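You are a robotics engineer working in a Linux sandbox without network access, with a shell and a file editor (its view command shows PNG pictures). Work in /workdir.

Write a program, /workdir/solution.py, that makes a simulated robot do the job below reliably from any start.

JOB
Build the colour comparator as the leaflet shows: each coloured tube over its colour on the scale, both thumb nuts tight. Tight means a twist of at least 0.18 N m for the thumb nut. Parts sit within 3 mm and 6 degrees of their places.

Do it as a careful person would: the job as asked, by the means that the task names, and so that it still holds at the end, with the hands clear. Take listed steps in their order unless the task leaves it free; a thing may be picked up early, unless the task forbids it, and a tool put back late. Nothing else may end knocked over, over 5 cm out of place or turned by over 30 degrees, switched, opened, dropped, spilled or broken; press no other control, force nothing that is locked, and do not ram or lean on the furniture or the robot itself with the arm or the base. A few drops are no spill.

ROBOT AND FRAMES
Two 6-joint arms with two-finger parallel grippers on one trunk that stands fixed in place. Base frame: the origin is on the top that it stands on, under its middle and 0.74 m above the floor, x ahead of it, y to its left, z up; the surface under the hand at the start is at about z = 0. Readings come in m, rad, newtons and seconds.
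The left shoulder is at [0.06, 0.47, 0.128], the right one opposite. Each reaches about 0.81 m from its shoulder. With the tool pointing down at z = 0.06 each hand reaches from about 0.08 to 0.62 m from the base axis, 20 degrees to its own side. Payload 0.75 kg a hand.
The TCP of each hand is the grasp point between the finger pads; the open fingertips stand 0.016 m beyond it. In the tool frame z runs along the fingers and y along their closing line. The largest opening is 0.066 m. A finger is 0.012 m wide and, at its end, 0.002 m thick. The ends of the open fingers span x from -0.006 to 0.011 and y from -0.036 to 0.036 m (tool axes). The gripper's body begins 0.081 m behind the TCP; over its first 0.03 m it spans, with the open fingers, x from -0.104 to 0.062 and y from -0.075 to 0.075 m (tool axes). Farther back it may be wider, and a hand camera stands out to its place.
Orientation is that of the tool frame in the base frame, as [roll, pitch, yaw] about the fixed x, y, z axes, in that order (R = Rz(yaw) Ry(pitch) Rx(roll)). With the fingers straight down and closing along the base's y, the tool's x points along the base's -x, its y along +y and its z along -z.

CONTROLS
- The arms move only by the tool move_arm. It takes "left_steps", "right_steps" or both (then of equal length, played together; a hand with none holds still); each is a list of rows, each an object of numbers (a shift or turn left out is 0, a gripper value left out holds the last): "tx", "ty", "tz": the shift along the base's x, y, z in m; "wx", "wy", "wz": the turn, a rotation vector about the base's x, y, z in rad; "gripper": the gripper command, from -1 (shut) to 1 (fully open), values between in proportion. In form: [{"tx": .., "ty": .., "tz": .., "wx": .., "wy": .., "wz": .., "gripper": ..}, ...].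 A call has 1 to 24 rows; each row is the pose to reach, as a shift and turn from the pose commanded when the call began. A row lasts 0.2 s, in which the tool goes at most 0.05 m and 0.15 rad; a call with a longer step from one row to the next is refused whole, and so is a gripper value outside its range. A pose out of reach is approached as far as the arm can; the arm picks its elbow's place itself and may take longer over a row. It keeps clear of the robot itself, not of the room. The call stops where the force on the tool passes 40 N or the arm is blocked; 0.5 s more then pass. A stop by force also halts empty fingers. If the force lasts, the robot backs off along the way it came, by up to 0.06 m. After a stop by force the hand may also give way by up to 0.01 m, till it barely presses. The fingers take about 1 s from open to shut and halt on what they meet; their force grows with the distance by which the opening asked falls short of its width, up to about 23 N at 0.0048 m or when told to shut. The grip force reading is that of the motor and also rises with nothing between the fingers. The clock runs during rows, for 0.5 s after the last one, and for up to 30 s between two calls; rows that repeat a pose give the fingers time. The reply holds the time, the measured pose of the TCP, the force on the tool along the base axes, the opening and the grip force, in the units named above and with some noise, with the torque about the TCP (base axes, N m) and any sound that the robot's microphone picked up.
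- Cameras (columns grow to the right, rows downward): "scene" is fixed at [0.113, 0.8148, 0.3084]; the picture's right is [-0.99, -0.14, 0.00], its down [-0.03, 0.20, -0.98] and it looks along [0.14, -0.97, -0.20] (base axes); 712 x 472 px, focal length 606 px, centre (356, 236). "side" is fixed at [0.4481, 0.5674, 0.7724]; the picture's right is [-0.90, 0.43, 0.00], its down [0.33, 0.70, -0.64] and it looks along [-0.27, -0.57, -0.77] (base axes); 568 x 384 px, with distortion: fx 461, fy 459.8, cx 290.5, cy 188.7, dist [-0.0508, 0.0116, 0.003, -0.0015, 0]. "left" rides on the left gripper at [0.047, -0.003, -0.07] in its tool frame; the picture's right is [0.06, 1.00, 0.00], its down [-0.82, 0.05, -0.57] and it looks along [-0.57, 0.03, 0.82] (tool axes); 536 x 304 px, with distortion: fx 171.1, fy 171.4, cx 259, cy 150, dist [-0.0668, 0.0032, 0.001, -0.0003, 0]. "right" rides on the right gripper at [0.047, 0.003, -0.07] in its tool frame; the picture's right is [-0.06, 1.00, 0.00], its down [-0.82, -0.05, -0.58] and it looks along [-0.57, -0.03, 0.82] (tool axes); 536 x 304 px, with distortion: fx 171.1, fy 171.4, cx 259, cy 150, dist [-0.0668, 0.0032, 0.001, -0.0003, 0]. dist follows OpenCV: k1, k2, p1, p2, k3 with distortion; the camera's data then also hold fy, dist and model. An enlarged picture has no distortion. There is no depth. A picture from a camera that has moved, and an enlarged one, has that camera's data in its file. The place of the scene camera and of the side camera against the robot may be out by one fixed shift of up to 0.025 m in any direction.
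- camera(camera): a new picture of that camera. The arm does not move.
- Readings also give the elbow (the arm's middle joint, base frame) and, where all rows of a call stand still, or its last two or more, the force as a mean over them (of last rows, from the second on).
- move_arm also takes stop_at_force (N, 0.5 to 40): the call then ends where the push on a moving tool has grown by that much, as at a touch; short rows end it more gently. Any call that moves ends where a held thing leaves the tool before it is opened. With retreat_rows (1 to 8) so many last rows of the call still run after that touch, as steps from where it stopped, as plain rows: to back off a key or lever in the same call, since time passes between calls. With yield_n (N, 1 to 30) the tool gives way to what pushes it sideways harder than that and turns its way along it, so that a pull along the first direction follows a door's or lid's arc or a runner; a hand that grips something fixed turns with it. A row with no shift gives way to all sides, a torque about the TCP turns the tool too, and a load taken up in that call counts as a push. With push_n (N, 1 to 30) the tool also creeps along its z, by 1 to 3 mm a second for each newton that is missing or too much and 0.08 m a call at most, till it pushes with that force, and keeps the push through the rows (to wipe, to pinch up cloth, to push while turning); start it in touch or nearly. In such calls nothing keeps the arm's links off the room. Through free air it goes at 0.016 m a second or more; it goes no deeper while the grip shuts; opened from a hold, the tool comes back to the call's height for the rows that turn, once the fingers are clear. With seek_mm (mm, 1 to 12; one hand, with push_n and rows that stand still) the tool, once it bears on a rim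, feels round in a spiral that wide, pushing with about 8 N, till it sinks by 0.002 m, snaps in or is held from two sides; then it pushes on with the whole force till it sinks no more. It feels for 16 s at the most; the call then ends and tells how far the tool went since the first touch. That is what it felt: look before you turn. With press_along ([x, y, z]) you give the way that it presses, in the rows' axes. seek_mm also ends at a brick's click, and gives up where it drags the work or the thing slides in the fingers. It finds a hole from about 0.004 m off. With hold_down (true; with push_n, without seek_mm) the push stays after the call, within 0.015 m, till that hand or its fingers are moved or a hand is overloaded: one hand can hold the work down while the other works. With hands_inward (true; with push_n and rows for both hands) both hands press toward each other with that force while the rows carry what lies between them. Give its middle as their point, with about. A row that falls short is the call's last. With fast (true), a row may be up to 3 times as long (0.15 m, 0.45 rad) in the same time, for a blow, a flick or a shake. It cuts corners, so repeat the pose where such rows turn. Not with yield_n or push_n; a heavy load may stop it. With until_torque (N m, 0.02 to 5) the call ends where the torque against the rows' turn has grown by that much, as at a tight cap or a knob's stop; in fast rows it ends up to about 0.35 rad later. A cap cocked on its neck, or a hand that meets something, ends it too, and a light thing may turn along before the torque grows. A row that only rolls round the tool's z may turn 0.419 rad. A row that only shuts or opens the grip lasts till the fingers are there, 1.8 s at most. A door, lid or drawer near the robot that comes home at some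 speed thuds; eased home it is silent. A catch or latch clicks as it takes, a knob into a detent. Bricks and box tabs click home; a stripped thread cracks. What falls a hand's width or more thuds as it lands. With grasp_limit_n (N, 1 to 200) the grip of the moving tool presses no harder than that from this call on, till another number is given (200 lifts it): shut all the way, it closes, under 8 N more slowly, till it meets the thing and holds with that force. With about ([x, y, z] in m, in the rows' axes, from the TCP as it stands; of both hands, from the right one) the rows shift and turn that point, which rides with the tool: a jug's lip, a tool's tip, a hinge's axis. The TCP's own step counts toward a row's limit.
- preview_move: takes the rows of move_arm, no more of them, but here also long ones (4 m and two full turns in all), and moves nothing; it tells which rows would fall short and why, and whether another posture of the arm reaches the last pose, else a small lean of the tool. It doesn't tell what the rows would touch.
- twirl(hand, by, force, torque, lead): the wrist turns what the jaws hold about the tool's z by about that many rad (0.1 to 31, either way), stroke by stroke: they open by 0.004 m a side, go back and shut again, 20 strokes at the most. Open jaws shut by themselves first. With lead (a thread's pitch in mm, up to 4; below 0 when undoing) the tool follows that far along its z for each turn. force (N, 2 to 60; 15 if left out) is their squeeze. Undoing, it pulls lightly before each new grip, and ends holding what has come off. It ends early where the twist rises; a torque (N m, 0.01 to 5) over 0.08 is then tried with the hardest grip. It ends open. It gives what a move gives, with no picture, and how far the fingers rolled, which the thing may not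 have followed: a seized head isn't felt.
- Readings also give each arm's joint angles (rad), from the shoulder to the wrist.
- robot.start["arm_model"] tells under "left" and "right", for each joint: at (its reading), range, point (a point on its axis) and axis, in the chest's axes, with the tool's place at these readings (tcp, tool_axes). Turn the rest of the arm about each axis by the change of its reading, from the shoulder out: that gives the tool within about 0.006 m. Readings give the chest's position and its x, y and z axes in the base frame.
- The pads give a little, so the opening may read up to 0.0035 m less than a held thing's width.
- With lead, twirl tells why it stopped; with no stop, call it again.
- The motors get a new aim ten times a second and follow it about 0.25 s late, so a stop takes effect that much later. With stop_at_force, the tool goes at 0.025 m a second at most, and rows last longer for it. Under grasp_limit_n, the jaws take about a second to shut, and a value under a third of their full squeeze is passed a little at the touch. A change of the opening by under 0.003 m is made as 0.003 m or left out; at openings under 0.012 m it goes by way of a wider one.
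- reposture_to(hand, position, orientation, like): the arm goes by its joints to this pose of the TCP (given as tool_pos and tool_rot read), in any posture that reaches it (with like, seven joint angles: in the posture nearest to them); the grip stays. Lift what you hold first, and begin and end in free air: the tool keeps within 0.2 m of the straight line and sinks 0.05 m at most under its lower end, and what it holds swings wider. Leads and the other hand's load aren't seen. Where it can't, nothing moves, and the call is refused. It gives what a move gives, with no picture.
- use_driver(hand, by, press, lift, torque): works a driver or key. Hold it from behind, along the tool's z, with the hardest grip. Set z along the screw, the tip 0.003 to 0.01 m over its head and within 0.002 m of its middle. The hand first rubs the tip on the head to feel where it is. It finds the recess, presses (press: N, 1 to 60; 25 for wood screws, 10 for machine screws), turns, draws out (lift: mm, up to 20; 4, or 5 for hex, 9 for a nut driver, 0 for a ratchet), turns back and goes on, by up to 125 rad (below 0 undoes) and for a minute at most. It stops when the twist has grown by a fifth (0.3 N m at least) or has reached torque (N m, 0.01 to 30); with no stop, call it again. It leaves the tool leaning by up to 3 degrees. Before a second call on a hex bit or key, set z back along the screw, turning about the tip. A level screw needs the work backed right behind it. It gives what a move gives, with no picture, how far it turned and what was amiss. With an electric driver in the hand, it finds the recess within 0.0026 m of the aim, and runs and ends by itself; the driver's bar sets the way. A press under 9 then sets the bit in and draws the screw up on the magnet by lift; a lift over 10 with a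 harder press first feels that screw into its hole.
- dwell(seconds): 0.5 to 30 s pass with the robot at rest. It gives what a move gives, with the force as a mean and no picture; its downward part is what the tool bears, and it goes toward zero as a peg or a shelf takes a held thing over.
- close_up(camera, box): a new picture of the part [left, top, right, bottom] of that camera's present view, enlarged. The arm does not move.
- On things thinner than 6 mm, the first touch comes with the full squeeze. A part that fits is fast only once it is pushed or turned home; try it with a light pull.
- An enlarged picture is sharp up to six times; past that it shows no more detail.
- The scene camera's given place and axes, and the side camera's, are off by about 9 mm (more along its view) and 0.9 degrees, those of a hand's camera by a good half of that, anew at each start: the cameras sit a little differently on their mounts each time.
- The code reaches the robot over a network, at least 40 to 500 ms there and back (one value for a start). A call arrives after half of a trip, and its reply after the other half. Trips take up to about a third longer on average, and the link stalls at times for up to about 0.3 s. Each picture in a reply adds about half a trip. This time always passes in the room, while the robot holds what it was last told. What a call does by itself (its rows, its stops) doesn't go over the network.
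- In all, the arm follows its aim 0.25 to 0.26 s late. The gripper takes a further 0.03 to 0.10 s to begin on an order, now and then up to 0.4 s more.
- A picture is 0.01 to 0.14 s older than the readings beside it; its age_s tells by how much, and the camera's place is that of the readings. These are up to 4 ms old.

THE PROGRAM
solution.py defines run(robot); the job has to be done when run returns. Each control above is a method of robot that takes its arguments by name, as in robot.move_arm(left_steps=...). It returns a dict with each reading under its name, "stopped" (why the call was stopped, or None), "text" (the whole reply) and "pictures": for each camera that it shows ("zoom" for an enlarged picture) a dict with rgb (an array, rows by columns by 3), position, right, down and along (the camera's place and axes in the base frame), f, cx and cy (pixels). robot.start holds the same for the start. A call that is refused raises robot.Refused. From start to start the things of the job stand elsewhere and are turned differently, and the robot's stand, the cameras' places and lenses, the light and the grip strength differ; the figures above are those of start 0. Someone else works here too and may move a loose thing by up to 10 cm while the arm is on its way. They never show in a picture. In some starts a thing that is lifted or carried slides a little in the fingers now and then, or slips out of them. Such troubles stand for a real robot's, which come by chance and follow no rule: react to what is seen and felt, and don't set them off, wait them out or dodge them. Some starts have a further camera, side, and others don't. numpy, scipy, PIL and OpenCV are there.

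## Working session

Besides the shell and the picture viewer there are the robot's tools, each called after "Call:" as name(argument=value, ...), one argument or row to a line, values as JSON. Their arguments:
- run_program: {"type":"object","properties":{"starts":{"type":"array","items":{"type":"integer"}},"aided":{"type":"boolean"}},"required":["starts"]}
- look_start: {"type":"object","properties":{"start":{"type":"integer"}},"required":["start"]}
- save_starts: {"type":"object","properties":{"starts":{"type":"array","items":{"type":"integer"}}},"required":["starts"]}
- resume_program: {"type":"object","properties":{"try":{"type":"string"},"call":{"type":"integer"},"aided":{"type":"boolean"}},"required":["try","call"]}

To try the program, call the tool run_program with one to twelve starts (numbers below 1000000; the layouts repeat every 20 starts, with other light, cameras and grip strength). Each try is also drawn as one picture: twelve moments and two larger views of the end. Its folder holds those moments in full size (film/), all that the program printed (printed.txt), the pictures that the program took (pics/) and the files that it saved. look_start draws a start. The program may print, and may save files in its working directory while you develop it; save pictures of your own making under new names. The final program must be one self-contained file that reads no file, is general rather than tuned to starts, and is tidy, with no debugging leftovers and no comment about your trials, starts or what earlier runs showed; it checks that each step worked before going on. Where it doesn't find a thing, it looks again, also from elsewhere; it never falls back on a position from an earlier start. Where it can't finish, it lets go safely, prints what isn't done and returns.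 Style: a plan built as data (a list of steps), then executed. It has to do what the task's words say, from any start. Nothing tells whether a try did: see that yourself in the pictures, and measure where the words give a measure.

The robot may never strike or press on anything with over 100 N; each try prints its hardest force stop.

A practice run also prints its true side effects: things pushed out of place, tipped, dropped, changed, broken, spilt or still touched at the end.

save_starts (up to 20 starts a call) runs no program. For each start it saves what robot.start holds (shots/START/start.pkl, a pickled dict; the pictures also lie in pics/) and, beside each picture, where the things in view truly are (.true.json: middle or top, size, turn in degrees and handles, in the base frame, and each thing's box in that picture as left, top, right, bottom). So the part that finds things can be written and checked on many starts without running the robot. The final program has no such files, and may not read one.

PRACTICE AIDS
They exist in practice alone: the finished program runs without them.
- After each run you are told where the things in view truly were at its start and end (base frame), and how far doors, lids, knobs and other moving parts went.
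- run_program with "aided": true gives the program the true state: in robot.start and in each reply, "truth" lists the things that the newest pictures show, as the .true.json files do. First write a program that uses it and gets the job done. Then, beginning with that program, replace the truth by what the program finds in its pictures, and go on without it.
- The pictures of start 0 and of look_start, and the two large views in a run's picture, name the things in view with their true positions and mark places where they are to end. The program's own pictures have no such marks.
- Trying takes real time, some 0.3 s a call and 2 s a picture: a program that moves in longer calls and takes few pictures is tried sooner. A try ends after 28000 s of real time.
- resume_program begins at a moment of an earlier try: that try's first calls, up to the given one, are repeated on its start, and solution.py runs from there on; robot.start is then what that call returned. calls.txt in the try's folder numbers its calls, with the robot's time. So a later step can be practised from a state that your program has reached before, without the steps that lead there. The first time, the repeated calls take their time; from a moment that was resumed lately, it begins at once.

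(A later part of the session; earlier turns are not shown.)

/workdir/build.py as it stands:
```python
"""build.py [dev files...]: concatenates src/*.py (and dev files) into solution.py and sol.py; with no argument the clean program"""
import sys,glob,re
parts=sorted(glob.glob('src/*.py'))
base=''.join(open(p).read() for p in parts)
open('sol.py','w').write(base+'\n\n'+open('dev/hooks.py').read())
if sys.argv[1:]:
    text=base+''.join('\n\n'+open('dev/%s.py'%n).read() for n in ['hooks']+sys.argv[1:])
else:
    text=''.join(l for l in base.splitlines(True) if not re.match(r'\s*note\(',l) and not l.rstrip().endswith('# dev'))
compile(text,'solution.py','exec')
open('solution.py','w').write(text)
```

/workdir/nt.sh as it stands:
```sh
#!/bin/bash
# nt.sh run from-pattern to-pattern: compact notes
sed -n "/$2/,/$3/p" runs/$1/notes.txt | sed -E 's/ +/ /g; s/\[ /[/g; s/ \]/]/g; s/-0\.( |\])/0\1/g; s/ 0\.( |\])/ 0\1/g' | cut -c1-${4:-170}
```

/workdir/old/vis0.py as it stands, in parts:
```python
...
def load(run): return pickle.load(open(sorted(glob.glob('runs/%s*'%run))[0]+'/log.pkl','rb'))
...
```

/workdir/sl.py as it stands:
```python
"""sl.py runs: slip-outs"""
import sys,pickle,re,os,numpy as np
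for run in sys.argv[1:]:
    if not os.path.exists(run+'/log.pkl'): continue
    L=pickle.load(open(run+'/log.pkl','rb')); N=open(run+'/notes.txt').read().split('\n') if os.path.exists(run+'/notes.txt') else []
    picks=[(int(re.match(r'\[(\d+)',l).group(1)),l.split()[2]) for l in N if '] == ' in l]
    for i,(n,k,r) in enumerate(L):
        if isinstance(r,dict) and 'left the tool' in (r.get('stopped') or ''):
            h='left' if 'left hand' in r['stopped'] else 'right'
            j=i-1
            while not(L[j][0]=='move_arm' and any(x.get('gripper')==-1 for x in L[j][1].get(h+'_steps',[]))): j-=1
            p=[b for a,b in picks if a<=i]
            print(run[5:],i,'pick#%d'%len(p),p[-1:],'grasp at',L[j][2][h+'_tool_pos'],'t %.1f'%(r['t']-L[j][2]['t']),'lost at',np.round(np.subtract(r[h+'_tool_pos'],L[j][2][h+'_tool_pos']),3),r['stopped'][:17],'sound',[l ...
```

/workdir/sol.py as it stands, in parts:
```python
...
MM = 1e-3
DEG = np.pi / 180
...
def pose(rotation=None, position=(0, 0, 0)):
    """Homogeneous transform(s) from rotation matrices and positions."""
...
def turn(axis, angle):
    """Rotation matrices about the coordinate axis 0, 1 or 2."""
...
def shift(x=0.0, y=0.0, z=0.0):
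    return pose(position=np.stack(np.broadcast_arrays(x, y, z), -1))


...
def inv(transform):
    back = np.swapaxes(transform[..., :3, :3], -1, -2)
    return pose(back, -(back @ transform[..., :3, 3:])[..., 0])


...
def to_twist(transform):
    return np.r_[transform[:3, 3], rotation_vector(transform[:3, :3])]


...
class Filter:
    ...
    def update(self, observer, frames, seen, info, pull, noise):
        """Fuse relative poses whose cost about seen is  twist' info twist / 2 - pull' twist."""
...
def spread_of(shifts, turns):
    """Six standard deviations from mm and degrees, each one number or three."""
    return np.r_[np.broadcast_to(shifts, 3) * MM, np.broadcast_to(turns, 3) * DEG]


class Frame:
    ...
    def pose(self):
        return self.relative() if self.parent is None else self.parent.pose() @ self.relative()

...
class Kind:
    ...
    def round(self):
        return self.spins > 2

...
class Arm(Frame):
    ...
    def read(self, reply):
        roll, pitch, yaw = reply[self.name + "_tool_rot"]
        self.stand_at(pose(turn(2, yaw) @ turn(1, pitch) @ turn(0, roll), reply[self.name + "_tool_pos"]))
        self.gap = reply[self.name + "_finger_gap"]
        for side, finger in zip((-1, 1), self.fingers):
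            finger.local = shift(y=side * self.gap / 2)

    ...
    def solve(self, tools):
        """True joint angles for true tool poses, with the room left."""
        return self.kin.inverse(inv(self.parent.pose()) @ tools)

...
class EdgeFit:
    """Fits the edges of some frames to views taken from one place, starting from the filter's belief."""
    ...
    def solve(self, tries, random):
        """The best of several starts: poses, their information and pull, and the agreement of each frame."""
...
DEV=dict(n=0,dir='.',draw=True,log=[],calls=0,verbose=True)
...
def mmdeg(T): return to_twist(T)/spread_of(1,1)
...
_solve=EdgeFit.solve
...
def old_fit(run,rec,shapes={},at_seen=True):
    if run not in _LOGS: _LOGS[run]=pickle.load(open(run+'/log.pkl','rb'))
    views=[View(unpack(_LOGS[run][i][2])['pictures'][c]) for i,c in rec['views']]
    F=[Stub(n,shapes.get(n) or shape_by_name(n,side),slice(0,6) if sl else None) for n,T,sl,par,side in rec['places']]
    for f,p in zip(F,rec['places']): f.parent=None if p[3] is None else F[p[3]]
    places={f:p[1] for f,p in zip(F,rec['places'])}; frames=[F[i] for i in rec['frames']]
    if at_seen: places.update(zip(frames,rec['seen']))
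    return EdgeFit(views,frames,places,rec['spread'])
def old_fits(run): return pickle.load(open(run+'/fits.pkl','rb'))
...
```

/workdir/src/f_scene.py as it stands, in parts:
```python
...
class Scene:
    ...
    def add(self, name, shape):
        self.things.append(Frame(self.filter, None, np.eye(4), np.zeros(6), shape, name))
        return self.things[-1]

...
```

```bash
cd /workdir && cat dev/fake.py; cat dev/main.py; cat dev/probe.py | head -40; nproc; free -g | head -2
```

```text
"""kinematic stand-in for the robot: no pictures; looks succeed at once"""
import sys; sys.path.insert(0,'.')
import solution as M
from solution import *
from scipy.spatial.transform import Rotation as Ro
class Sim:
    class Refused(Exception): pass
    def __init__(s,n):
        s.start=pickle.load(open('shots/%d/start.pkl'%n,'rb')); s.n=n; s.r={k:v for k,v in s.start.items() if k not in('pictures','arm_model','truth')}; s.r.setdefault('text',''); s.r.setdefault('stopped',None); s.rows=0; s.width=0.0
        s.cmd={h:pose(Ro.from_euler('xyz',s.r[h+'_tool_rot']).as_matrix(),s.r[h+'_tool_pos']) for h in('left','right')}
    def out(s):
        for h,T in s.cmd.items(): s.r[h+'_tool_pos']=T[:3,3].tolist(); s.r[h+'_tool_rot']=Ro.from_matrix(T[:3,:3]).as_euler('xyz').tolist()
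        return dict(s.r)
    def move_arm(s,**k):
        for h in s.cmd:
            if h+'_steps' in k:
                prev=np.zeros(6); assert len(k[h+'_steps'])<=24
                for row in k[h+'_steps']:
                    x=np.array([row[a] for a in('tx','ty','tz','wx','wy','wz')]); s.rows+=1
                    assert np.linalg.norm(x[:3]-prev[:3])<0.05 and (Ro.from_rotvec(x[3:])*Ro.from_rotvec(prev[3:]).inv()).magnitude()<0.15,(x,prev); prev=x
                    if 'gripper' in row: s.r[h+'_finger_gap']=0.033*(row['gripper']+1) or s.width
                T=s.cmd[h]; s.cmd[h]=pose(Ro.from_rotvec(x[3:]).as_matrix()@T[:3,:3],T[:3,3]+x[:3])
        return s.out()
    def preview_move(s,**k): return {'text':'every row is in reach'}
    def reposture_to(s,hand,position,orientation,like):
        s.cmd[hand]=pose(Ro.from_euler('xyz',orientation).as_matrix(),position); return s.out()
M.Arm.SAG=0; M.Arm.FRICTION=np.zeros(6)
M.Scene.look=lambda self,arm,frames,*a,**k:list(frames)
M.Scene.photograph=lambda *a,**k:[None]
M.Scene.register=lambda self,arm,views,frames,*a,**k:list(frames)
M.Scene.fit=lambda self,arm,views,frames,*a:(0,0,0,np.ones((1,3)))
DEV['dir']=os.environ.get('FD','v')
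def run_down(self,arm,nut,seat,first,last):
    self.centre_on(arm,nut); nut.put(seat.holder,seat.local,np.zeros(6))
M.Handler.run_down=run_down; M.Handler.pull_tight=lambda *a:None
LEAF=pickle.load(open('dev/leaflets.pkl','rb'))
def candidates(S,thing):
    T=layout_truth(S.robot.r.n)
    if thing is S.leaflet: return [LEAF[S.robot.r.n]]
    t=truths(T,{'comparator block':'comparator block','tube rack':'red standard tube','parts rest':'top bar','thumb nut':'thumb nut'}[thing.name])[[t for t in S.things if t.name==thing.name].index(thing)]
    return [on_table(*t['centre'][:2],t['yaw']*DEG)]
M.Surveyor.candidates=candidates
def read_colours(S,holder,patches,side):
    target=apply(holder.pose(),np.mean(patches,(0,1))*MM); arm=S.free_arm(target); S.park(arm.partner)
    side=holder.pose()[:3,:3]@side; S.go_to_view(arm,target,[holder],side=side); d=arm.camera.position()-target
    note('VIEW',holder.name,'%.0f'%(np.arccos(d@side/np.linalg.norm(d))/DEG))
    return dict(zip(HUES,range(7) if holder is S.block else (4,0,7,2,5,1,3)))
M.Surveyor.read_colours=read_colours
_pick=M.Handler.pick
def pick(self,arm,part,grasp):
    self.robot.r.width=(part.kind.width-1.2)*MM; _pick(self,arm,part,grasp)
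M.Handler.pick=pick
def perform(S,step):
    try: step.action(S,*step.arguments)
    except Trouble as e:
        note('TROUBLE',e)
        if any(a.held for a in S.arms): raise
M.Job.perform=perform
if __name__=='__main__':
    open(DEV['dir']+'/notes.txt','w')
    for n in map(int,sys.argv[1:]):
        note('#### layout',n); s=Sim(n); M.run(s); print(n,'rows',s.rows)
def guarded(body):
    def run(robot):
        R=Recorder(robot)
        try: body(R)
        except Exception: print(traceback.format_exc()[-900:])
        R.save(); print('calls',DEV['calls'],'cpu %.0f'%time.process_time())
    return run
run=guarded(run)
def run(robot):
    S=Scene(robot); rng=np.random.default_rng(1); out=[]
    for a in S.arms: a.synchronise()
    S.stand_back(); arm=S.right; kin=arm.kin
    start=wrist_coordinates(kin,kin.forward(arm.aim)); begin=kin.forward(arm.aim)
    while len(out)<520:
        if len(out)<400:
            r,b=rng.uniform(0.09,0.2),rng.uniform(-0.3,1.5); p=kin.shoulder*(1,1,0)+(r*np.cos(b),r*np.sin(b),rng.uniform(0.02,0.15))
        else:
            r,b=rng.uniform(0.05,0.17),rng.uniform(-1.5,1.2); p=np.array((r*np.cos(b),r*np.sin(b),rng.uniform(0.02,0.2)))
        T=pose(pointing(rng.uniform(-np.pi,np.pi),rng.uniform(0,50)*DEG),p)
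        if kin.inverse(T)[1]<0.1: continue
        last=wrist_coordinates(kin,T); via=last+(0.13 if len(out)<400 else 0,0 if len(out)<400 else -0.35,0.03,0,0,0)
        C=np.vstack([np.linspace(start,via,7)[1:],np.linspace(via,last,19)[1:]]); tools=tools_at(kin,C)
        if kin.inverse(tools)[1].min()<0.03: continue
        rows=[dict(zip(("tx","ty","tz","wx","wy","wz"),np.r_[t[:3,3]-begin[:3,3],rotation_vector(t[:3,:3]@begin[:3,:3].T)].tolist())) for t in tools]
        try: r=robot.preview_move(right_steps=rows)
        except robot.Refused as e: print('refused',e); r={'text':'refused'}
        out.append((tools,r['text']))
        if len(out)<4: print({k:v for k,v in r.items()})
    pickle.dump((out,kin.shoulder),open('probe.pkl','wb'))
2
               total        used        free      shared  buff/cache   available
Mem:               3           0           3           0           0           3
```

```bash
cd /workdir && cat > lm.py <<'EOF'
import sys,re,numpy as np,collections
D=collections.defaultdict(set)
for r in sys.argv[1:]:
    for l in open(r+'/notes.txt'):
        w=l.split()
        if len(w)>1 and w[1]=='miss':
            st=re.search(r'\((.*?)\)',l).group(1); v=np.array(re.search(r'\) \[(.*?)\]',l).group(1).split(),float).reshape(-1,3)
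            D[st].add((round(np.abs(v[:,:2]).max(1).min(),1),round(np.abs(v[:,:2]).max(),1),r[5:],w[0]))
for st,v in D.items():
    v=sorted(v); print(st,len(v),np.percentile([x[0] for x in v],[50,90]),v[-4:])
EOF
python3 lm.py runs/021* runs/023*; python3 sl.py runs/01[89]* runs/02*
```

```text
-15, 2, 38, 6 17 [0.6 1. ] [(np.float64(0.7), np.float64(0.9), '023_start54', '[150]'), (np.float64(1.0), np.float64(1.0), '023_start53', '[160]'), (np.float64(1.0), np.float64(1.2), '021_start45', '[115]'), (np.float64(1.7), np.float64(1.8), '021_start45', '[106]')]
-15, 2, 24, 6 16 [0.5  1.05] [(np.float64(0.7), np.float64(1.0), '023_start57', '[152]'), (np.float64(1.0), np.float64(1.5), '023_start59', '[152]'), (np.float64(1.1), np.float64(1.1), '021_start41', '[116]'), (np.float64(1.3), np.float64(2.0), '021_start40', '[119]')]
-15, -1.7, 23, 6 16 [1.1  1.85] [(np.float64(1.7), np.float64(1.8), '023_start57', '[160]'), (np.float64(1.8), np.float64(1.9), '021_start50', '[124]'), (np.float64(1.9), np.float64(2.3), '023_start70', '[159]'), (np.float64(2.2), np.float64(2.2), '023_start56', '[155]')]
0.3, -1.5, 22, 6 16 [0.7 2.6] [(np.float64(1.5), np.float64(1.5), '023_start57', '[168]'), (np.float64(2.6), np.float64(2.6), '021_start41', '[132]'), (np.float64(2.6), np.float64(2.6), '021_start48', '[138]'), (np.float64(12.4), np.float64(12.4), '023_start70', '[167]')]
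1, -1.3, 20, 0 17 [1.4  2.72] [(np.float64(2.1), np.float64(2.1), '021_start44', '[142]'), (np.float64(2.2), np.float64(2.2), '021_start45', '[147]'), (np.float64(3.5), np.float64(3.6), '023_start70', '[183]'), (np.float64(6.5), np.float64(6.7), '023_start70', '[175]')]
0, 0, 38, 0 160 [0.8 1.6] [(np.float64(2.0), np.float64(2.0), '023_start58', '[206]'), (np.float64(2.2), np.float64(2.2), '023_start56', '[305]'), (np.float64(2.9), np.float64(2.9), '023_start55', '[275]'), (np.float64(3.1), np.float64(3.1), '023_start53', '[229]')]
0, 0, 25, 0 120 [0.5 1. ] [(np.float64(1.2), np.float64(1.2), '021_start48', '[337]'), (np.float64(1.3), np.float64(1.3), '021_start44', '[324]'), (np.float64(1.5), np.float64(1.5), '021_start41', '[373]'), (np.float64(1.5), np.float64(1.5), '021_start48', '[411]')]
0, 0, 25, 2.2 36 [0.65 1.15] [(np.float64(1.2), np.float64(1.3), '023_start56', '[543]'), (np.float64(1.2), np.float64(1.5), '021_start45', '[467]'), (np.float64(1.3), np.float64(1.4), '021_start45', '[475]'), (np.float64(1.8), np.float64(1.8), '023_start57', '[511]')]
0, 0, 15, 2.2 16 [0.55 0.75] [(np.float64(0.6), np.float64(1.2), '021_start41', '[470]'), (np.float64(0.7), np.float64(0.8), '023_start58', '[520]'), (np.float64(0.8), np.float64(0.8), '021_start40', '[449]'), (np.float64(1.0), np.float64(1.1), '021_start45', '[490]')]
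0, 0, 8, 0.5 16 [0.75 1.1 ] [(np.float64(1.1), np.float64(1.1), '023_start55', '[582]'), (np.float64(1.1), np.float64(1.1), '023_start56', '[573]'), (np.float64(1.1), np.float64(1.2), '023_start58', '[527]'), (np.float64(1.2), np.float64(1.2), '023_start57', '[536]')]
0, 0, 11, 0 46 [0.8  1.55] [(np.float64(1.6), np.float64(1.6), '023_start57', '[721]'), (np.float64(1.9), np.float64(1.9), '023_start55', '[620]'), (np.float64(1.9), np.float64(1.9), '023_start70', '[860]'), (np.float64(2.0), np.float64(2.0), '021_start45', '[703]')]
0, 0, 5, 0 32 [0.5  0.99] [(np.float64(1.0), np.float64(1.0), '021_start45', '[548]'), (np.float64(1.0), np.float64(1.0), '023_start58', '[853]'), (np.float64(1.2), np.float64(1.2), '021_start44', '[837]'), (np.float64(1.5), np.float64(1.5), '021_start50', '[683]')]
0, 0, 1, 0 32 [0.4  0.69] [(np.float64(0.7), np.float64(0.7), '021_start40', '[506]'), (np.float64(0.8), np.float64(0.8), '021_start41', '[522]'), (np.float64(0.8), np.float64(0.8), '023_start55', '[771]'), (np.float64(0.9), np.float64(0.9), '021_start50', '[688]')]
0, 0, 84, 0 67 [0.9  1.74] [(np.float64(2.1), np.float64(2.1), '021_start48', '[871]'), (np.float64(2.6), np.float64(2.6), '021_start40', '[894]'), (np.float64(3.8), np.float64(3.8), '021_start41', '[905]'), (np.float64(7.0), np.float64(7.0), '021_start41', '[919]')]
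0, 0, 69, 0 40 [0.65 1.8 ] [(np.float64(1.8), np.float64(1.8), '023_start59', '[875]'), (np.float64(2.6), np.float64(2.6), '021_start40', '[894]'), (np.float64(3.8), np.float64(3.8), '021_start41', '[905]'), (np.float64(7.0), np.float64(7.0), '021_start41', '[919]')]
0, 0, 24, 0 35 [0.6 0.9] [(np.float64(0.9), np.float64(0.9), '023_start54', '[896]'), (np.float64(1.0), np.float64(1.0), '023_start53', '[1038]'), (np.float64(1.4), np.float64(1.4), '021_start44', '[1087]'), (np.float64(1.4), np.float64(1.4), '021_start44', '[1107]')]
019_start41 83 pick#1 ['screen'] grasp at [0.3644, -0.3324, 0.0557] t 2.4 lost at [-0.001  0.001  0.028] stopped in row 7  sound []
021_start41 746 pick#11 ['thumb_nut'] grasp at [0.2296, 0.0702, 0.123] t 4.1 lost at [-0.002  0.003 -0.001] stopped in row 9  sound []
021_start44 760 pick#11 ['thumb_nut'] grasp at [0.1607, -0.3416, 0.0164] t 5.8 lost at [0.009 0.011 0.132] stopped in row 5  sound []
023_start53 774 pick#11 ['thumb_nut'] grasp at [0.3901, -0.1506, 0.02] t 2.5 lost at [0.001 0.001 0.024] stopped in row 7  sound []
023_start58 687 pick#11 ['thumb_nut'] grasp at [0.2461, -0.1435, 0.0193] t 2.5 lost at [0.    0.    0.023] stopped in row 7  sound []
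023_start58 745 pick#12 ['thumb_nut'] grasp at [0.251, -0.1553, 0.0227] t 67.5 lost at [-0.12   0.032  0.132] stopped in row 6  sound []
023_start59 542 pick#10 ['thumb_nut'] grasp at [0.2284, -0.2308, 0.018] t 2.3 lost at [-0.     0.002  0.026] stopped in row 6  sound []
```

```bash
cd /workdir && python3 build.py main && cat > t9.py <<'EOF'
"""seated checks: agreement of true fits and of fits from a displaced prior"""
import sys,re,collections
from sol import *
DEV.update(draw=False,dir='v')
rng=np.random.default_rng(0); D=collections.defaultdict(list)
for run in sys.argv[1:]:
    F={r['n']:r for r in old_fits(run)}; L=open(run+'/notes.txt').read().split('\n'); last=None; k=0
    for l in L:
        w=l.split()
        if len(w)>2 and w[1]=='fit': last=int(w[2])
        if len(w)>1 and w[1]=='seated':
            rec=F[last]; names=[rec['places'][i][0] for i in rec['frames']]; kind=names[-1].split()[-1]
            D[kind,'true'].append(rec['ag'][-1][:2])
            k+=1
            if kind=='tube' and k%3: continue
            for label,off in (('z-5',shift(z=-5*MM)),('z-12',shift(z=-12*MM)),('tip',shift(z=-10*MM)@pose(turn(1,5*DEG)))):
                if label=='tip' and kind not in('screen','bar'): continue
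                E=old_fit(run,rec); part=E.frames[-1]; E.places[part]=E.places[part]@off
                seen,_,_,ag=_solve(E,8,rng) if False else EdgeFit.solve(E,8,rng)
                moved=to_twist(inv(E.places[part])@seen[-1])[2]/MM
                D[kind,label].append((*ag[-1][:2],moved))
for key in sorted(D):
    A=np.array(D[key]); print(key,len(A))
    if key[1]=='true': print('   share',np.sort(A[:,0])[:8],'worst',np.sort(A[:,1])[:8])
    else:
        B=A[A[:,2]<2.3]; B=B[np.argsort(-B[:,1])][:6]; print('   stuck near prior:',len(A[A[:,2]<2.3]),' '.join('%.2f/%.2f'%tuple(b[:2]) for b in B))
EOF
OMP_NUM_THREADS=1 timeout 570 python3 t9.py runs/023_start5[1-6] > v/t9a.txt 2>&1 &
OMP_NUM_THREADS=1 timeout 570 python3 t9.py runs/023_start5[7-9] runs/021_start4[458] > v/t9b.txt 2>&1; wait; cat v/t9a.txt v/t9b.txt
```

```text
('bar', 'tip') 6
   stuck near prior: 6 0.66/0.41 0.56/0.40 0.55/0.35 0.54/0.34 0.33/0.12 0.32/0.12
('bar', 'true') 6
   share [0.89 0.93 0.96 0.96 0.97 0.98] worst [0.68 0.82 0.94 0.97 0.97 0.98]
('bar', 'z-12') 6
   stuck near prior: 2 0.30/0.05 0.45/0.04
('bar', 'z-5') 6
   stuck near prior: 0 
('cell', 'true') 12
   share [0.53 0.61 0.63 0.65 0.67 0.68 0.68 0.7 ] worst [0.41 0.41 0.42 0.51 0.52 0.54 0.55 0.58]
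('cell', 'z-12') 12
   stuck near prior: 8 0.43/0.35 0.45/0.34 0.42/0.33 0.39/0.32 0.45/0.32 0.40/0.31
('cell', 'z-5') 12
   stuck near prior: 1 0.60/0.42
('nut', 'true') 24
   share [0.86 0.89 0.89 0.89 0.9  0.92 0.92 0.92] worst [0.83 0.85 0.87 0.88 0.88 0.89 0.9  0.9 ]
('nut', 'z-12') 24
   stuck near prior: 24 0.54/0.38 0.58/0.36 0.52/0.36 0.51/0.36 0.49/0.35 0.51/0.35
('nut', 'z-5') 24
   stuck near prior: 8 0.54/0.32 0.52/0.32 0.53/0.32 0.53/0.32 0.36/0.19 0.30/0.18
('screen', 'tip') 6
   stuck near prior: 5 0.89/0.82 0.68/0.60 0.67/0.55 0.50/0.48 0.51/0.48
('screen', 'true') 6
   share [0.7  0.78 0.84 0.86 0.86 0.94] worst [0.45 0.67 0.74 0.78 0.89 0.9 ]
('screen', 'z-12') 6
   stuck near prior: 5 0.59/0.28 0.65/0.24 0.73/0.20 0.61/0.15 0.68/0.13
('screen', 'z-5') 6
   stuck near prior: 4 0.80/0.82 0.73/0.75 0.74/0.68 0.74/0.61
('tube', 'true') 42
   share [0.52 0.75 0.75 0.76 0.78 0.79 0.8  0.8 ] worst [0.36 0.65 0.68 0.68 0.69 0.69 0.7  0.7 ]
('tube', 'z-12') 12
   stuck near prior: 10 0.51/0.49 0.52/0.47 0.50/0.47 0.54/0.42 0.57/0.40 0.41/0.30
('tube', 'z-5') 12
   stuck near prior: 1 0.45/0.32
('bar', 'tip') 6
   stuck near prior: 6 0.56/0.40 0.62/0.40 0.60/0.37 0.59/0.34 0.54/0.30 0.32/0.08
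('bar', 'true') 6
   share [0.8  0.88 0.93 0.95 0.98 1.  ] worst [0.57 0.61 0.79 0.88 0.94 1.  ]
('bar', 'z-12') 6
   stuck near prior: 4 0.43/0.03 0.45/0.02 0.41/0.02 0.41/0.02
('bar', 'z-5') 6
   stuck near prior: 0 
('cell', 'true') 12
   share [0.62 0.63 0.64 0.69 0.7  0.7  0.7  0.71] worst [0.51 0.52 0.53 0.55 0.56 0.56 0.57 0.59]
('cell', 'z-12') 12
   stuck near prior: 12 0.49/0.36 0.42/0.33 0.49/0.29 0.46/0.29 0.38/0.28 0.40/0.25
('cell', 'z-5') 12
   stuck near prior: 1 0.37/0.20
('nut', 'true') 27
   share [0.84 0.86 0.89 0.89 0.9  0.91 0.91 0.91] worst [0.79 0.81 0.82 0.83 0.84 0.85 0.85 0.86]
('nut', 'z-12') 27
   stuck near prior: 26 0.50/0.38 0.55/0.37 0.49/0.36 0.49/0.36 0.48/0.36 0.45/0.35
('nut', 'z-5') 27
   stuck near prior: 8 0.55/0.42 0.57/0.35 0.59/0.35 0.52/0.34 0.56/0.33 0.52/0.32
('screen', 'tip') 6
   stuck near prior: 4 0.77/0.75 0.74/0.57 0.56/0.57 0.68/0.52
('screen', 'true') 6
   share [0.81 0.83 0.86 0.87 0.91 0.99] worst [0.29 0.7  0.84 0.9  0.92 0.97]
('screen', 'z-12') 6
   stuck near prior: 5 0.81/0.57 0.57/0.28 0.94/0.27 0.84/0.25 0.49/0.15
('screen', 'z-5') 6
   stuck near prior: 4 0.87/0.79 0.80/0.79 0.72/0.66 0.78/0.16
('tube', 'true') 42
   share [0.74 0.75 0.77 0.77 0.78 0.79 0.79 0.8 ] worst [0.66 0.66 0.68 0.69 0.69 0.7  0.71 0.71]
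('tube', 'z-12') 12
   stuck near prior: 9 0.57/0.56 0.54/0.52 0.58/0.51 0.55/0.37 0.54/0.37 0.52/0.35
('tube', 'z-5') 12
   stuck near prior: 0 
```

```bash
cd /workdir && grep -h "confirm comp" runs/02[013]*/notes.txt | cut -d' ' -f5- | tr '\n' ' '; echo; grep -h "confirm tube" runs/02[013]*/notes.txt | cut -d' ' -f5- | tr '\n' ' '; echo; grep -h "confirm parts" runs/02[013]*/notes.txt | cut -d' ' -f5- | tr '\n' ' '; echo; grep -h "confirm thumb" runs/02[013]*/notes.txt | cut -d' ' -f5- | tr '\n' ' '; echo; grep -B3 -A1 "confirm comp" runs/023_start5[258]/notes.txt | cut -c1-150
```

```text
[0.47 0.82] [0.63] [0.57] [0.95] [0.6] [0.92] [0.6] [0.58] [0.93] [0.54 0.94] [0.51 0.93] [0.59 0.89] [0.88] [0.85] [0.88] [0.87] [0.88] [0.61 0.95] [0.91 0.55] [0.42 0.83] [0.46 0.95] [0.89] [0.37 0.82] [0.6  0.93] [0.56 0.88] [0.91 0.5 ] [0.91 0.6 ] [0.23 0.27] [0.33 0.39] [0.35 0.45] [0.48 0.45] [0.38 0.35] [0.35 0.92] [0.57 0.94] [0.91] [0.94 0.58] [0.52 0.42] [0.6  0.38] [0.56 0.5 ] [0.68 0.63] [0.55] [0.76] [0.94 0.64] [0.48 0.51] [0.4 0.9] [0.64 0.93] [0.6  0.93] [0.49 0.48] [0.94 0.53] [0.84] 
[0.92 0.43] [0.39 0.98] [0.49 0.9 ] [0.84 0.43] [0.81 0.48] [0.53 0.95] [0.33 0.93] [0.97 0.33] [0.99 0.39] [0.32 0.98] [0.88 0.31] [0.38 0.99] [0.94 0.34] [0.93 0.41] [0.51 0.83] [0.98 0.38] [0.5  0.77] [0.96 0.4 ] [0.97 0.64] [0.49 0.97] [0.95 0.3 ] [0.37 0.99] 
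[0.77 0.45] [0.72 0.48] [0.86 0.35] [0.87 0.44] [0.86 0.49] [0.97 0.41] [0.76 0.42] [0.86 0.47] [0.79 0.44] [0.8  0.47] [0.86 0.44] [0.97 0.44] [0.84 0.53] [0.84 0.46] [0.84 0.43] [0.9  0.47] [0.88 0.44] [0.85 0.46] [0.9  0.45] [0.93 0.46] [0.85 0.48] [0.78 0.41] 
[0.83] [0.89] [0.92] [0.93] [0.95] [0.92] [0.95] [0.94] [0.95] [0.93] [0.94] [0.93] [0.88] [0.93] [0.89] [0.88] [0.92] [0.35] [0.95] [0.94] [0.92] [0.88] [0.38] [0.92] [0.86] [0.] [0.16] [0.25] [0.88] [0.94] [0.94] [0.92] [0.92] [0.94] [0.94] [0.92] [0.95] [0.11] [0.06] [0.93] [0.9] [0.94] [0.05] [0.09] [0.92] [0.91] [0.91] [0.91] [0.91] [0.91] [0.9] [0.93] [0.92] [0.91] [0.95] [0.91] [0.92] [0.] [0.] [0.79] [0.93] [0.94] [0.91] [0.83] 
runs/023_start52/notes.txt-[34] match comparator block 0.34 [ 220. -140.   93.]
runs/023_start52/notes.txt-[38] fit 3 0.4s comparator block 0.23/0.19/1298 d[17.6  1.4  4.  -2.3 -2.2 -0.8]
runs/023_start52/notes.txt-[38] fit 4 0.5s comparator block 0.27/0.19/1396 d[ 0.   4.1 -3.2 -0.8 -7.5  1.6]
runs/023_start52/notes.txt:[38] confirm comparator block [0.23 0.27]
runs/023_start52/notes.txt-[43] fit 5 0.4s comparator block 0.33/0.24/1400 d[-2.4 14.7 -1.5  5.5 -1.2  5.4]
runs/023_start52/notes.txt-[43] fit 6 0.4s comparator block 0.39/0.22/1400 d[ 7.3 -6.4  3.9 -3.6  1.7  5.2]
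runs/023_start52/notes.txt:[43] confirm comparator block [0.33 0.39]
runs/023_start52/notes.txt-[47] fit 7 0.4s comparator block 0.35/0.12/1300 d[ 3.8 -7.6  7.   1.2 -0.6 -0.8]
runs/023_start52/notes.txt-[47] fit 8 0.4s comparator block 0.45/0.20/1264 d[ 2.8  5.4 -2.1 -3.   0.8 -0.8]
runs/023_start52/notes.txt:[47] confirm comparator block [0.35 0.45]
runs/023_start52/notes.txt-[52] fit 9 0.4s comparator block 0.48/0.18/1400 d[22.  -4.8 -1.8 -1.3  0.7 -0.6]
runs/023_start52/notes.txt-[52] fit 10 0.4s comparator block 0.45/0.17/1392 d[-6.7  4.5 -0.9 -2.4  0.6 -0.4]
runs/023_start52/notes.txt:[52] confirm comparator block [0.48 0.45]
runs/023_start52/notes.txt-[82] TROUBLE the comparator block was not found
--
runs/023_start52/notes.txt-[84] match comparator block 0.33 [ 224. -136.   93.]
runs/023_start52/notes.txt-[89] fit 11 0.4s comparator block 0.38/0.29/1400 d[-16.   10.7  -2.1   1.3   2.    7.2]
runs/023_start52/notes.txt-[89] fit 12 0.4s comparator block 0.35/0.22/1402 d[-16.6 -14.7  -5.9  -1.    5.9   6.7]
runs/023_start52/notes.txt:[89] confirm comparator block [0.38 0.35]
runs/023_start52/notes.txt-[94] fit 13 0.5s comparator block 0.35/0.19/1381 d[-12.8  14.4   1.4   1.2  -0.7   6. ]
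runs/023_start52/notes.txt-[94] fit 14 0.4s comparator block 0.92/0.73/1400 d[ 12.6 -11.5   3.2  -2.4   0.5   8.5]
runs/023_start52/notes.txt:[94] confirm comparator block [0.35 0.92]
runs/023_start52/notes.txt-[94] fit 15 0.4s comparator block 0.92/0.73/1400 d[ 12.6 -11.5   3.2  -2.4   0.5   8.5]
--
runs/023_start55/notes.txt-[34] match comparator block 0.46 [252.   0. 138.]
runs/023_start55/notes.txt-[40] fit 3 0.4s comparator block 0.52/0.26/1395 d[30.2  7.   4.6  1.8  0.7 -0.9]
runs/023_start55/notes.txt-[40] fit 4 0.4s comparator block 0.42/0.26/1402 d[-16.5  -9.3  -9.6  -0.6   7.1  -2.5]
runs/023_start55/notes.txt:[40] confirm comparator block [0.52 0.42]
runs/023_start55/notes.txt-[45] fit 5 0.4s comparator block 0.60/0.19/1400 d[-17.9  11.5   4.8   1.1  -0.3  -2.3]
runs/023_start55/notes.txt-[45] fit 6 0.4s comparator block 0.38/0.21/1393 d[-14.6  -7.7  -6.4  -2.1   7.3  -0.6]
runs/023_start55/notes.txt:[45] confirm comparator block [0.6  0.38]
runs/023_start55/notes.txt-[73] TROUBLE the comparator block was not found
runs/023_start55/notes.txt-[75] match comparator block 0.39 [244.  12. 138.]
runs/023_start55/notes.txt-[81] fit 7 0.3s comparator block 0.56/0.13/1402 d[-9.4 14.2  2.5  1.7  0.8 -2.3]
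runs/023_start55/notes.txt-[81] fit 8 0.4s comparator block 0.50/0.20/1387 d[-12.6 -13.1   7.5  -4.7   2.7  -2.2]
runs/023_start55/notes.txt:[81] confirm comparator block [0.56 0.5 ]
runs/023_start55/notes.txt-[86] fit 9 0.3s comparator block 0.68/0.12/1396 d[14.5 11.7  2.1  0.8  2.  -2.3]
runs/023_start55/notes.txt-[86] fit 10 0.3s comparator block 0.63/0.36/1402 d[-15.1 -11.7   1.9  -4.3  -1.4  -2.4]
runs/023_start55/notes.txt:[86] confirm comparator block [0.68 0.63]
runs/023_start55/notes.txt-[86] fit 11 0.2s comparator block 0.92/0.81/1398 d[16.1 11.4  4.4  0.7  0.5 -2.4]
--
runs/023_start55/notes.txt-[938] not seated [ 0.74  1.34  3.24  4.84 -1.5  -0.1 ]
runs/023_start55/notes.txt-[938] TROUBLE the long cell is not seen where it should be
runs/023_start55/notes.txt-[948] fit 260 0.4s comparator block 0.67/0.46/636 d[ 0.4 -0.3 -0.5 -0.3  0.1  0.1] | top bar 0.97/0.92/358 d[-0.3 -0.1 -1.9
runs/023_start55/notes.txt:[948] confirm comparator block [0.55]
runs/023_start55/notes.txt-[952] fit 261 0.5s comparator block 0.76/0.51/450 d[ 0.3 -0.1 -0.9  0.1 -0.1  0. ] | top bar 0.72/0.71/372 d[-0.7 -0.2 -1.4
runs/023_start55/notes.txt:[952] confirm comparator block [0.76]
runs/023_start55/notes.txt-[952] fit 262 0.9s comparator block 0.77/0.53/440 d[ 0.3 -0.1 -0.9  0.1 -0.1  0. ] | top bar 0.72/0.73/374 d[-0.7 -0.2 -1.4
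--
runs/023_start58/notes.txt-[34] match comparator block 0.40 [152. 120.  87.]
runs/023_start58/notes.txt-[40] fit 3 0.3s comparator block 0.64/0.41/1284 d[-8.4 -7.   0.1 -5.  -2.   1.4]
runs/023_start58/notes.txt-[40] fit 4 0.1s comparator block 0.93/0.81/1402 d[8.3 7.  0.5 1.1 2.  1.5]
runs/023_start58/notes.txt:[40] confirm comparator block [0.64 0.93]
runs/023_start58/notes.txt-[40] fit 5 0.1s comparator block 0.93/0.81/1402 d[8.3 7.  0.5 1.1 2.  1.5]
```

```bash
cd /workdir && ./nt.sh 023_start58 'STEP set a thumb nut on the right' 'STEP screw the right' 150 | head -80
```

```text
[674] STEP set a thumb nut on the right stud
[674] == thumb_nut right strain 1.7 tilt 0 at [2. 0 19.5]
[681] fit 193 0.0s thumb nut 0.93/0.88/164 d[0.1 -0.9 -1.4 0 0.1 -0.2]
[684] fit 194 0.0s thumb nut 0.90/0.83/164 d[0.4 -0.1 -0.2 0 0 0]
[685] grasp err [0.39 -0.77 -0.09 -0.12 -0.11 0.14]
[687] t: 840.6
left_tool_pos: [0.2873, 0.4181, 0.2739]
left_tool_rot: [3.117, -0.012, 2.866]
left_ft_force: [-1.6, -0.2, 0.0]
left_moment: [-0.04, 0.03, 0.0
[688] TROUBLE the right arm did not get through: stopped in row 7 (right hand): the held thing left the tool; the commanded pose is now the measured o
[692] == thumb_nut right strain 2.1 tilt 0 at [2. 0 19.5]
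[697] fit 195 0.1s thumb nut 0.10/0.10/164 d[-0.1 2.8 -0.2 -0.1 0.3 0]
[697] fit 196 0.2s thumb nut 0.54/0.39/160 d[4.9 12.2 0.4 0.6 -5.4 0]
[700] fit 197 0.1s thumb nut 0.44/0.28/162 d[0.2 0.4 0.6 -0.5 -0.6 0]
[700] fit 198 0.1s thumb nut 0.58/0.39/160 d[0.7 0.1 1.5 -2.6 -7.4 0]
[701] grasp err [0.82 0.66 -1.19 -0.15 0.01 0.14]
[705] fit 199 0.0s thumb nut 0.32/0.24/98 d[1.3 0.1 -0.2 0 0.4 0]
[705] in hand [-1.1 0 1.31 0 0. 0] gap 23.5
[705] short 0 strain 0.6
[707] own view -0.37369860659476734
[714] fit 200 0.0s comparator block 0.94/0.88/66 d[-1.3 -0.3 0 -0.1 0.1 0]
[714] fit 201 0.1s comparator block 0.72/0.67/325 d[0. -0.7 0.5 -0.1 -0.1 0]
[714] fit 202 0.0s thumb nut 0.35/0.28/98 d[1.4 0.1 -0.4 0 0.5 0]
[714] fit 203 0.0s thumb nut 0.47/0.32/72 d[1.3 0 1.3 0 -2.7 0]
[714] fit 204 0.1s thumb nut 0.55/0.41/108 d[3.4 0.1 0.9 0 -18.8 0]
[714] fit 205 0.1s thumb nut 0.48/0.36/66 d[1.2 -0.3 0.5 0 0.2 -0.1]
[720] fit 206 0.0s comparator block 0.89/0.92/85 d[0.4 0.5 -0.4 0.1 -0.1 0.2]
[720] fit 207 0.1s comparator block 0.73/0.60/331 d[-0.3 0 0.1 -0.1 0 0]
[720] fit 208 0.0s thumb nut 0.42/0.39/106 d[0.3 0.1 -0.7 0 -0.3 0]
[720] fit 209 0.0s thumb nut 0.52/0.46/66 d[1.7 -0.1 0.5 0 -0.8 0]
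[720] miss (0, 0, 11, 0) [1.02 -0.27 0.64] lean 1.0 sd 0.30
[726] fit 210 0.0s comparator block 0.77/0.74/69 d[0.1 0 -0.2 0 0 0]
[726] fit 211 0.1s comparator block 0.72/0.62/334 d[0.1 -0.2 -0.1 -0.1 0.1 0]
[726] fit 212 0.0s thumb nut 0.41/0.39/104 d[-0.8 0.2 -1. 0 -0.3 0]
[726] fit 213 0.0s thumb nut 0.47/0.38/66 d[0. 0 0.9 -0.1 0.6 0]
[726] fit 214 0.1s thumb nut 0.40/0.39/102 d[-0.4 0.2 -1.5 0 -2.4 0]
[726] fit 215 0.1s thumb nut 0.48/0.38/62 d[0 0 2.1 0 -1.2 0]
[726] TROUBLE the thumb nut is not seen in the fingers
[729] short 0 strain 1.9
[735] own view None
[737] fit 216 0.0s thumb nut 0.47/0.42/102 d[-0.4 0.2 -1.5 0 -1.8 0]
[737] fit 217 0.1s thumb nut 0.43/0.37/102 d[0. 0.1 -1.8 0 -3.1 0]
[737] TROUBLE the thumb nut is not seen in the fingers
[739] short 0 strain 2.3
[741] own view -0.711057172335871
[745] t: 929.5
left_tool_pos: [0.1918, -0.0011, 0.3009]
left_tool_rot: [-3.098, -0.302, -0.834]
left_ft_force: [-0.4, 3.1, -3.0]
left_moment: [-0.23, -0.01,
[746] TROUBLE the left arm did not get through: stopped in row 6 (right hand): the held thing left the tool; the commanded pose is now the measured on
[749] == thumb_nut right strain 4.2 tilt 30 at [-2.27 0 21.86]
[758] fit 218 0.1s thumb nut 0.05/0.01/166 d[3.2 -0.1 2.8 0.1 -0.2 0]
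[758] fit 219 0.2s thumb nut 0.04/0.02/166 d[4.7 -1.8 1.9 0 0.2 0]
[758] TROUBLE the thumb nut is not seen where it should be
[768] fit 220 0.1s thumb nut 0.00/0.01/170 d[0. 0 0. 0 0. 0]
[768] confirm thumb nut [0.]
[772] fit 221 0.1s thumb nut 0.00/0.01/166 d[0. 0 0. 0 0. 0]
[772] confirm thumb nut [0.]
[802] match thumb nut 0.45 [144. -208. 0]
[802] match thumb nut 0.24 [484. -300. 0]
[802] match thumb nut 0.24 [584. -456. 0]
[802] match thumb nut 0.24 [188. -36. 0]
[806] fit 222 0.0s thumb nut 0.79/0.66/166 d[-0.9 -11.3 -1.2 -0.2 0.1 -0.1]
[806] confirm thumb nut [0.79]
[806] fit 223 0.0s thumb nut 0.79/0.66/166 d[-0.9 -11.3 -1.2 -0.2 0.1 -0.1]
[806] == thumb_nut right strain 8.6 tilt 0 at [2. 0 19.5]
[811] fit 224 0.1s thumb nut 0.54/0.39/162 d[0 0.4 0.5 0 0 -0.2]
[811] fit 225 0.1s thumb nut 0.84/0.68/160 d[3.1 -0.1 2.7 -1.9 -12.7 0.3]
[814] fit 226 0.1s thumb nut 0.66/0.53/160 d[0.6 -0.3 -0.5 -0.2 -1.6 -0.1]
[815] t: 1041.6
left_tool_pos: [0.2866, 0.419, 0.2692]
left_tool_rot: [3.117, -0.019, 2.864]
left_ft_force: [1.8, 0.7, 2.2]
left_moment: [0.04, 0.19, -0.03]
[816] TROUBLE the right arm did not get through: stopped in row 7 (right hand): the force on the tool passed its limit at 44 N (the readings are from 
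[819] == thumb_nut right strain 6.5 tilt 45 at [-4.24 0 21.18]
[825] fit 227 0.1s thumb nut 0.42/0.20/168 d[-0.8 -0.6 -0.4 -0.2 0.1 -0.1]
[825] fit 228 0.0s thumb nut 0.97/0.91/168 d[-2.6 -0.4 0.2 1.3 10.3 -0.1]
```

```bash
cd /workdir && cat > t10.py <<'EOF'
import sys
from sol import *
DEV.update(draw=False,dir='v')
for run,nums in (('runs/023_start52',range(3,15)),('runs/023_start55',range(3,11))):
    F={r['n']:r for r in old_fits(run)}
    for n in nums:
        out=[]
        for extra,tries in (((0,0,0),10),((0,0,0),40),((10,10,3),40),((16,10,3),40),((16,10,3),80)):
            E=old_fit(run,F[n],at_seen=False); E.spread=E.spread+np.diag(spread_of((extra[0],extra[1],0),(0,0,extra[2]))**2)
            t=time.process_time(); seen,_,_,ag=_solve(E,tries,np.random.default_rng(n)) if 0 else EdgeFit.solve(E,tries,np.random.default_rng(n))
            out.append('%.2f/%.2f %.1fs'%(*ag[0][:2],time.process_time()-t))
        print(run[-2:],n,' | '.join(out),mmdeg(inv(E.places[E.frames[0]])@seen[0]).round(0))
EOF
OMP_NUM_THREADS=1 python3 t10.py
```

```text
52 3 0.28/0.20 0.3s | 0.41/0.27 1.2s | 0.57/0.32 1.2s | 0.62/0.29 1.3s | 0.62/0.29 2.4s [-9. 12.  3. -1. -1.  8.]
52 4 0.49/0.20 0.3s | 0.67/0.11 1.3s | 0.90/0.75 0.9s | 0.90/0.75 1.0s | 0.90/0.75 0.9s [  8. -12.   3.  -2.   1.   8.]
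52 5 0.25/0.17 0.3s | 0.50/0.34 1.3s | 0.33/0.22 1.3s | 0.33/0.23 1.1s | 0.53/0.28 2.6s [-9. 13.  3. -1. -1.  8.]
52 6 0.51/0.26 0.3s | 0.47/0.17 1.2s | 0.51/0.26 1.3s | 0.46/0.25 1.2s | 0.82/0.62 2.6s [ 10. -13.   1.  -3.   0.   8.]
52 7 0.36/0.16 0.3s | 0.36/0.16 1.2s | 0.36/0.17 1.3s | 0.29/0.20 1.3s | 0.29/0.20 2.4s [25. -8.  3.  1. -8. -1.]
52 8 0.46/0.15 0.3s | 0.48/0.21 1.2s | 0.48/0.17 1.2s | 0.48/0.12 1.1s | 0.48/0.12 2.3s [-67.   8.   6.  -2.   2.  -1.]
52 9 0.36/0.22 0.3s | 0.43/0.21 1.1s | 0.46/0.21 1.1s | 0.33/0.19 1.3s | 0.45/0.19 2.4s [ 8. -5. -1. -2. -1. -1.]
52 10 0.43/0.16 0.3s | 0.55/0.24 1.2s | 0.56/0.23 1.2s | 0.50/0.30 1.2s | 0.50/0.30 2.3s [-60.   5.   9.  -1.  -1.  -1.]
52 11 0.39/0.23 0.3s | 0.39/0.23 1.2s | 0.43/0.24 1.2s | 0.47/0.29 1.2s | 0.48/0.29 2.5s [-13.  10.   1.  -1.  -1.   8.]
52 12 0.32/0.22 0.3s | 0.81/0.62 1.2s | 0.81/0.62 1.1s | 0.81/0.62 1.1s | 0.81/0.62 1.1s [ 14. -13.   1.  -3.   0.   8.]
52 13 0.32/0.18 0.3s | 0.59/0.25 1.3s | 0.62/0.30 1.2s | 0.40/0.31 1.1s | 0.48/0.28 2.4s [-7. 12. -3. -1.  0.  8.]
52 14 0.92/0.73 0.3s | 0.92/0.73 0.3s | 0.92/0.73 0.2s | 0.92/0.73 0.2s | 0.92/0.73 0.2s [ 13. -11.   3.  -2.   0.   9.]
55 3 0.56/0.24 0.3s | 0.55/0.22 1.2s | 0.49/0.24 1.2s | 0.58/0.23 1.2s | 0.91/0.78 1.9s [30.  9.  4.  1.  1. -2.]
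55 4 0.42/0.24 0.3s | 0.42/0.24 1.2s | 0.55/0.23 1.2s | 0.42/0.24 1.2s | 0.56/0.21 2.5s [ 18. -11.   5.  -5.  -1.  -2.]
55 5 0.60/0.19 0.3s | 0.93/0.88 1.0s | 0.93/0.87 1.1s | 0.93/0.87 0.6s | 0.93/0.87 0.6s [30. 10.  5.  1.  0. -2.]
55 6 0.38/0.25 0.3s | 0.58/0.18 1.2s | 0.56/0.15 1.2s | 0.62/0.29 1.3s | 0.56/0.23 2.4s [-24. -10.   8.  -5.   1.  -2.]
55 7 0.57/0.22 0.3s | 0.92/0.84 0.9s | 0.93/0.84 0.9s | 0.93/0.84 0.9s | 0.93/0.84 0.9s [16. 13.  5.  1.  0. -2.]
55 8 0.61/0.29 0.3s | 0.56/0.26 1.1s | 0.62/0.30 1.1s | 0.62/0.28 1.1s | 0.62/0.28 2.5s [-16. -13.   6.  -5.   0.  -2.]
55 9 0.51/0.19 0.3s | 0.92/0.81 0.8s | 0.92/0.81 0.9s | 0.92/0.81 0.9s | 0.92/0.81 0.9s [16. 11.  4.  1.  0. -2.]
55 10 0.51/0.29 0.3s | 0.55/0.31 1.1s | 0.52/0.30 1.2s | 0.62/0.31 1.2s | 0.62/0.31 2.4s [-16. -11.   3.  -4.  -0.  -2.]
```

```bash
cd /workdir && cat > ag2.py <<'EOF'
import sys,pickle,collections,numpy as np
np.set_printoptions(precision=2,suppress=True,linewidth=200)
D=collections.defaultdict(list)
for run in sys.argv[1:]:
    for rec in pickle.load(open(run+'/fits.pkl','rb')):
        if run.endswith('023_start58') and 690<rec['call']<830 or run.endswith('023_start70') and 160<rec['call']<200: continue
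        cam=rec['views'][0][1]
        for i,a in zip(rec['frames'],rec['ag']):
            name,_,_,par,_=rec['places'][i]; kind=name.split()[-1]
            if kind=='finger': continue
            own=[p[3] for p in rec['places'] if p[0]=='finger']
            held=par is not None and rec['places'][par][0] in('left','right')
            ctx='standing' if kind in('block','rack','rest') or (par is not None and not held) else 'watched' if held else 'own/bench'
            if ctx=='own/bench': ctx='bench' if np.linalg.norm(rec['places'][i][1][:3,3])>0.105 and kind=='nut' else 'own'
            if a[2]>=8: D[kind,ctx].append(a)
for k in sorted(D):
    A=np.array(D[k]); print(k,len(A),'share',np.percentile(A[:,0],[1,3,10,25,50]),'worst',np.percentile(A[:,1],[1,3,10,25,50]),'mean',np.percentile(A[:,:2].mean(1),[1,3,10,25,50]))
EOF
python3 ag2.py runs/021* runs/023*
```

```text
('bar', 'own') 101 share [0.8  0.82 0.89 0.93 0.96] worst [0.62 0.74 0.81 0.86 0.91] mean [0.71 0.82 0.84 0.9  0.93]
('bar', 'standing') 103 share [0.72 0.76 0.8  0.89 0.96] worst [0.44 0.45 0.47 0.74 0.94] mean [0.6  0.61 0.64 0.81 0.95]
('bar', 'watched') 85 share [0.66 0.8  0.87 0.9  0.92] worst [0.39 0.52 0.82 0.88 0.9 ] mean [0.59 0.66 0.85 0.89 0.92]
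('block', 'standing') 2342 share [0.45 0.55 0.65 0.74 0.83] worst [0.21 0.32 0.49 0.59 0.7 ] mean [0.34 0.48 0.58 0.67 0.76]
('cell', 'own') 200 share [0.49 0.57 0.61 0.69 0.76] worst [0.38 0.42 0.48 0.54 0.63] mean [0.44 0.51 0.55 0.61 0.7 ]
('cell', 'standing') 127 share [0.3  0.34 0.52 0.61 0.67] worst [0.18 0.22 0.33 0.44 0.52] mean [0.26 0.27 0.45 0.53 0.59]
('cell', 'watched') 168 share [0.32 0.36 0.53 0.59 0.67] worst [0.09 0.18 0.25 0.39 0.52] mean [0.21 0.29 0.41 0.49 0.6 ]
('nut', 'bench') 161 share [0.04 0.06 0.83 0.9  0.92] worst [0.02 0.02 0.74 0.81 0.86] mean [0.03 0.04 0.8  0.86 0.89]
('nut', 'own') 168 share [0.87 0.91 0.94 0.95 0.97] worst [0.8  0.88 0.9  0.92 0.96] mean [0.84 0.89 0.91 0.94 0.96]
('nut', 'standing') 555 share [0.83 0.86 0.9  0.93 0.95] worst [0.78 0.81 0.85 0.89 0.92] mean [0.82 0.85 0.88 0.91 0.93]
('nut', 'watched') 141 share [0.45 0.52 0.63 0.71 0.82] worst [0.35 0.49 0.61 0.73 0.83] mean [0.41 0.52 0.62 0.74 0.82]
('rack', 'standing') 364 share [0.33 0.41 0.83 0.9  0.96] worst [0.22 0.28 0.73 0.85 0.92] mean [0.28 0.34 0.79 0.87 0.93]
('rest', 'standing') 114 share [0.41 0.47 0.57 0.66 0.85] worst [0.24 0.26 0.31 0.53 0.77] mean [0.35 0.37 0.44 0.59 0.81]
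('screen', 'own') 113 share [0.71 0.74 0.77 0.81 0.89] worst [0.25 0.25 0.31 0.7  0.77] mean [0.5  0.53 0.58 0.75 0.81]
('screen', 'standing') 106 share [0.   0.   0.05 0.76 0.82] worst [0.02 0.02 0.03 0.62 0.79] mean [0.01 0.01 0.04 0.7  0.81]
('screen', 'watched') 97 share [0.55 0.59 0.65 0.73 0.8 ] worst [0.13 0.27 0.38 0.55 0.66] mean [0.38 0.45 0.53 0.64 0.72]
('tube', 'own') 504 share [0.77 0.78 0.81 0.86 0.91] worst [0.66 0.69 0.74 0.83 0.88] mean [0.73 0.74 0.77 0.85 0.89]
('tube', 'standing') 350 share [0.5  0.63 0.76 0.79 0.83] worst [0.36 0.49 0.65 0.71 0.76] mean [0.43 0.56 0.71 0.75 0.79]
('tube', 'watched') 19 share [0.4  0.41 0.57 0.66 0.71] worst [0.17 0.2  0.35 0.54 0.68] mean [0.28 0.3  0.49 0.61 0.66]
```

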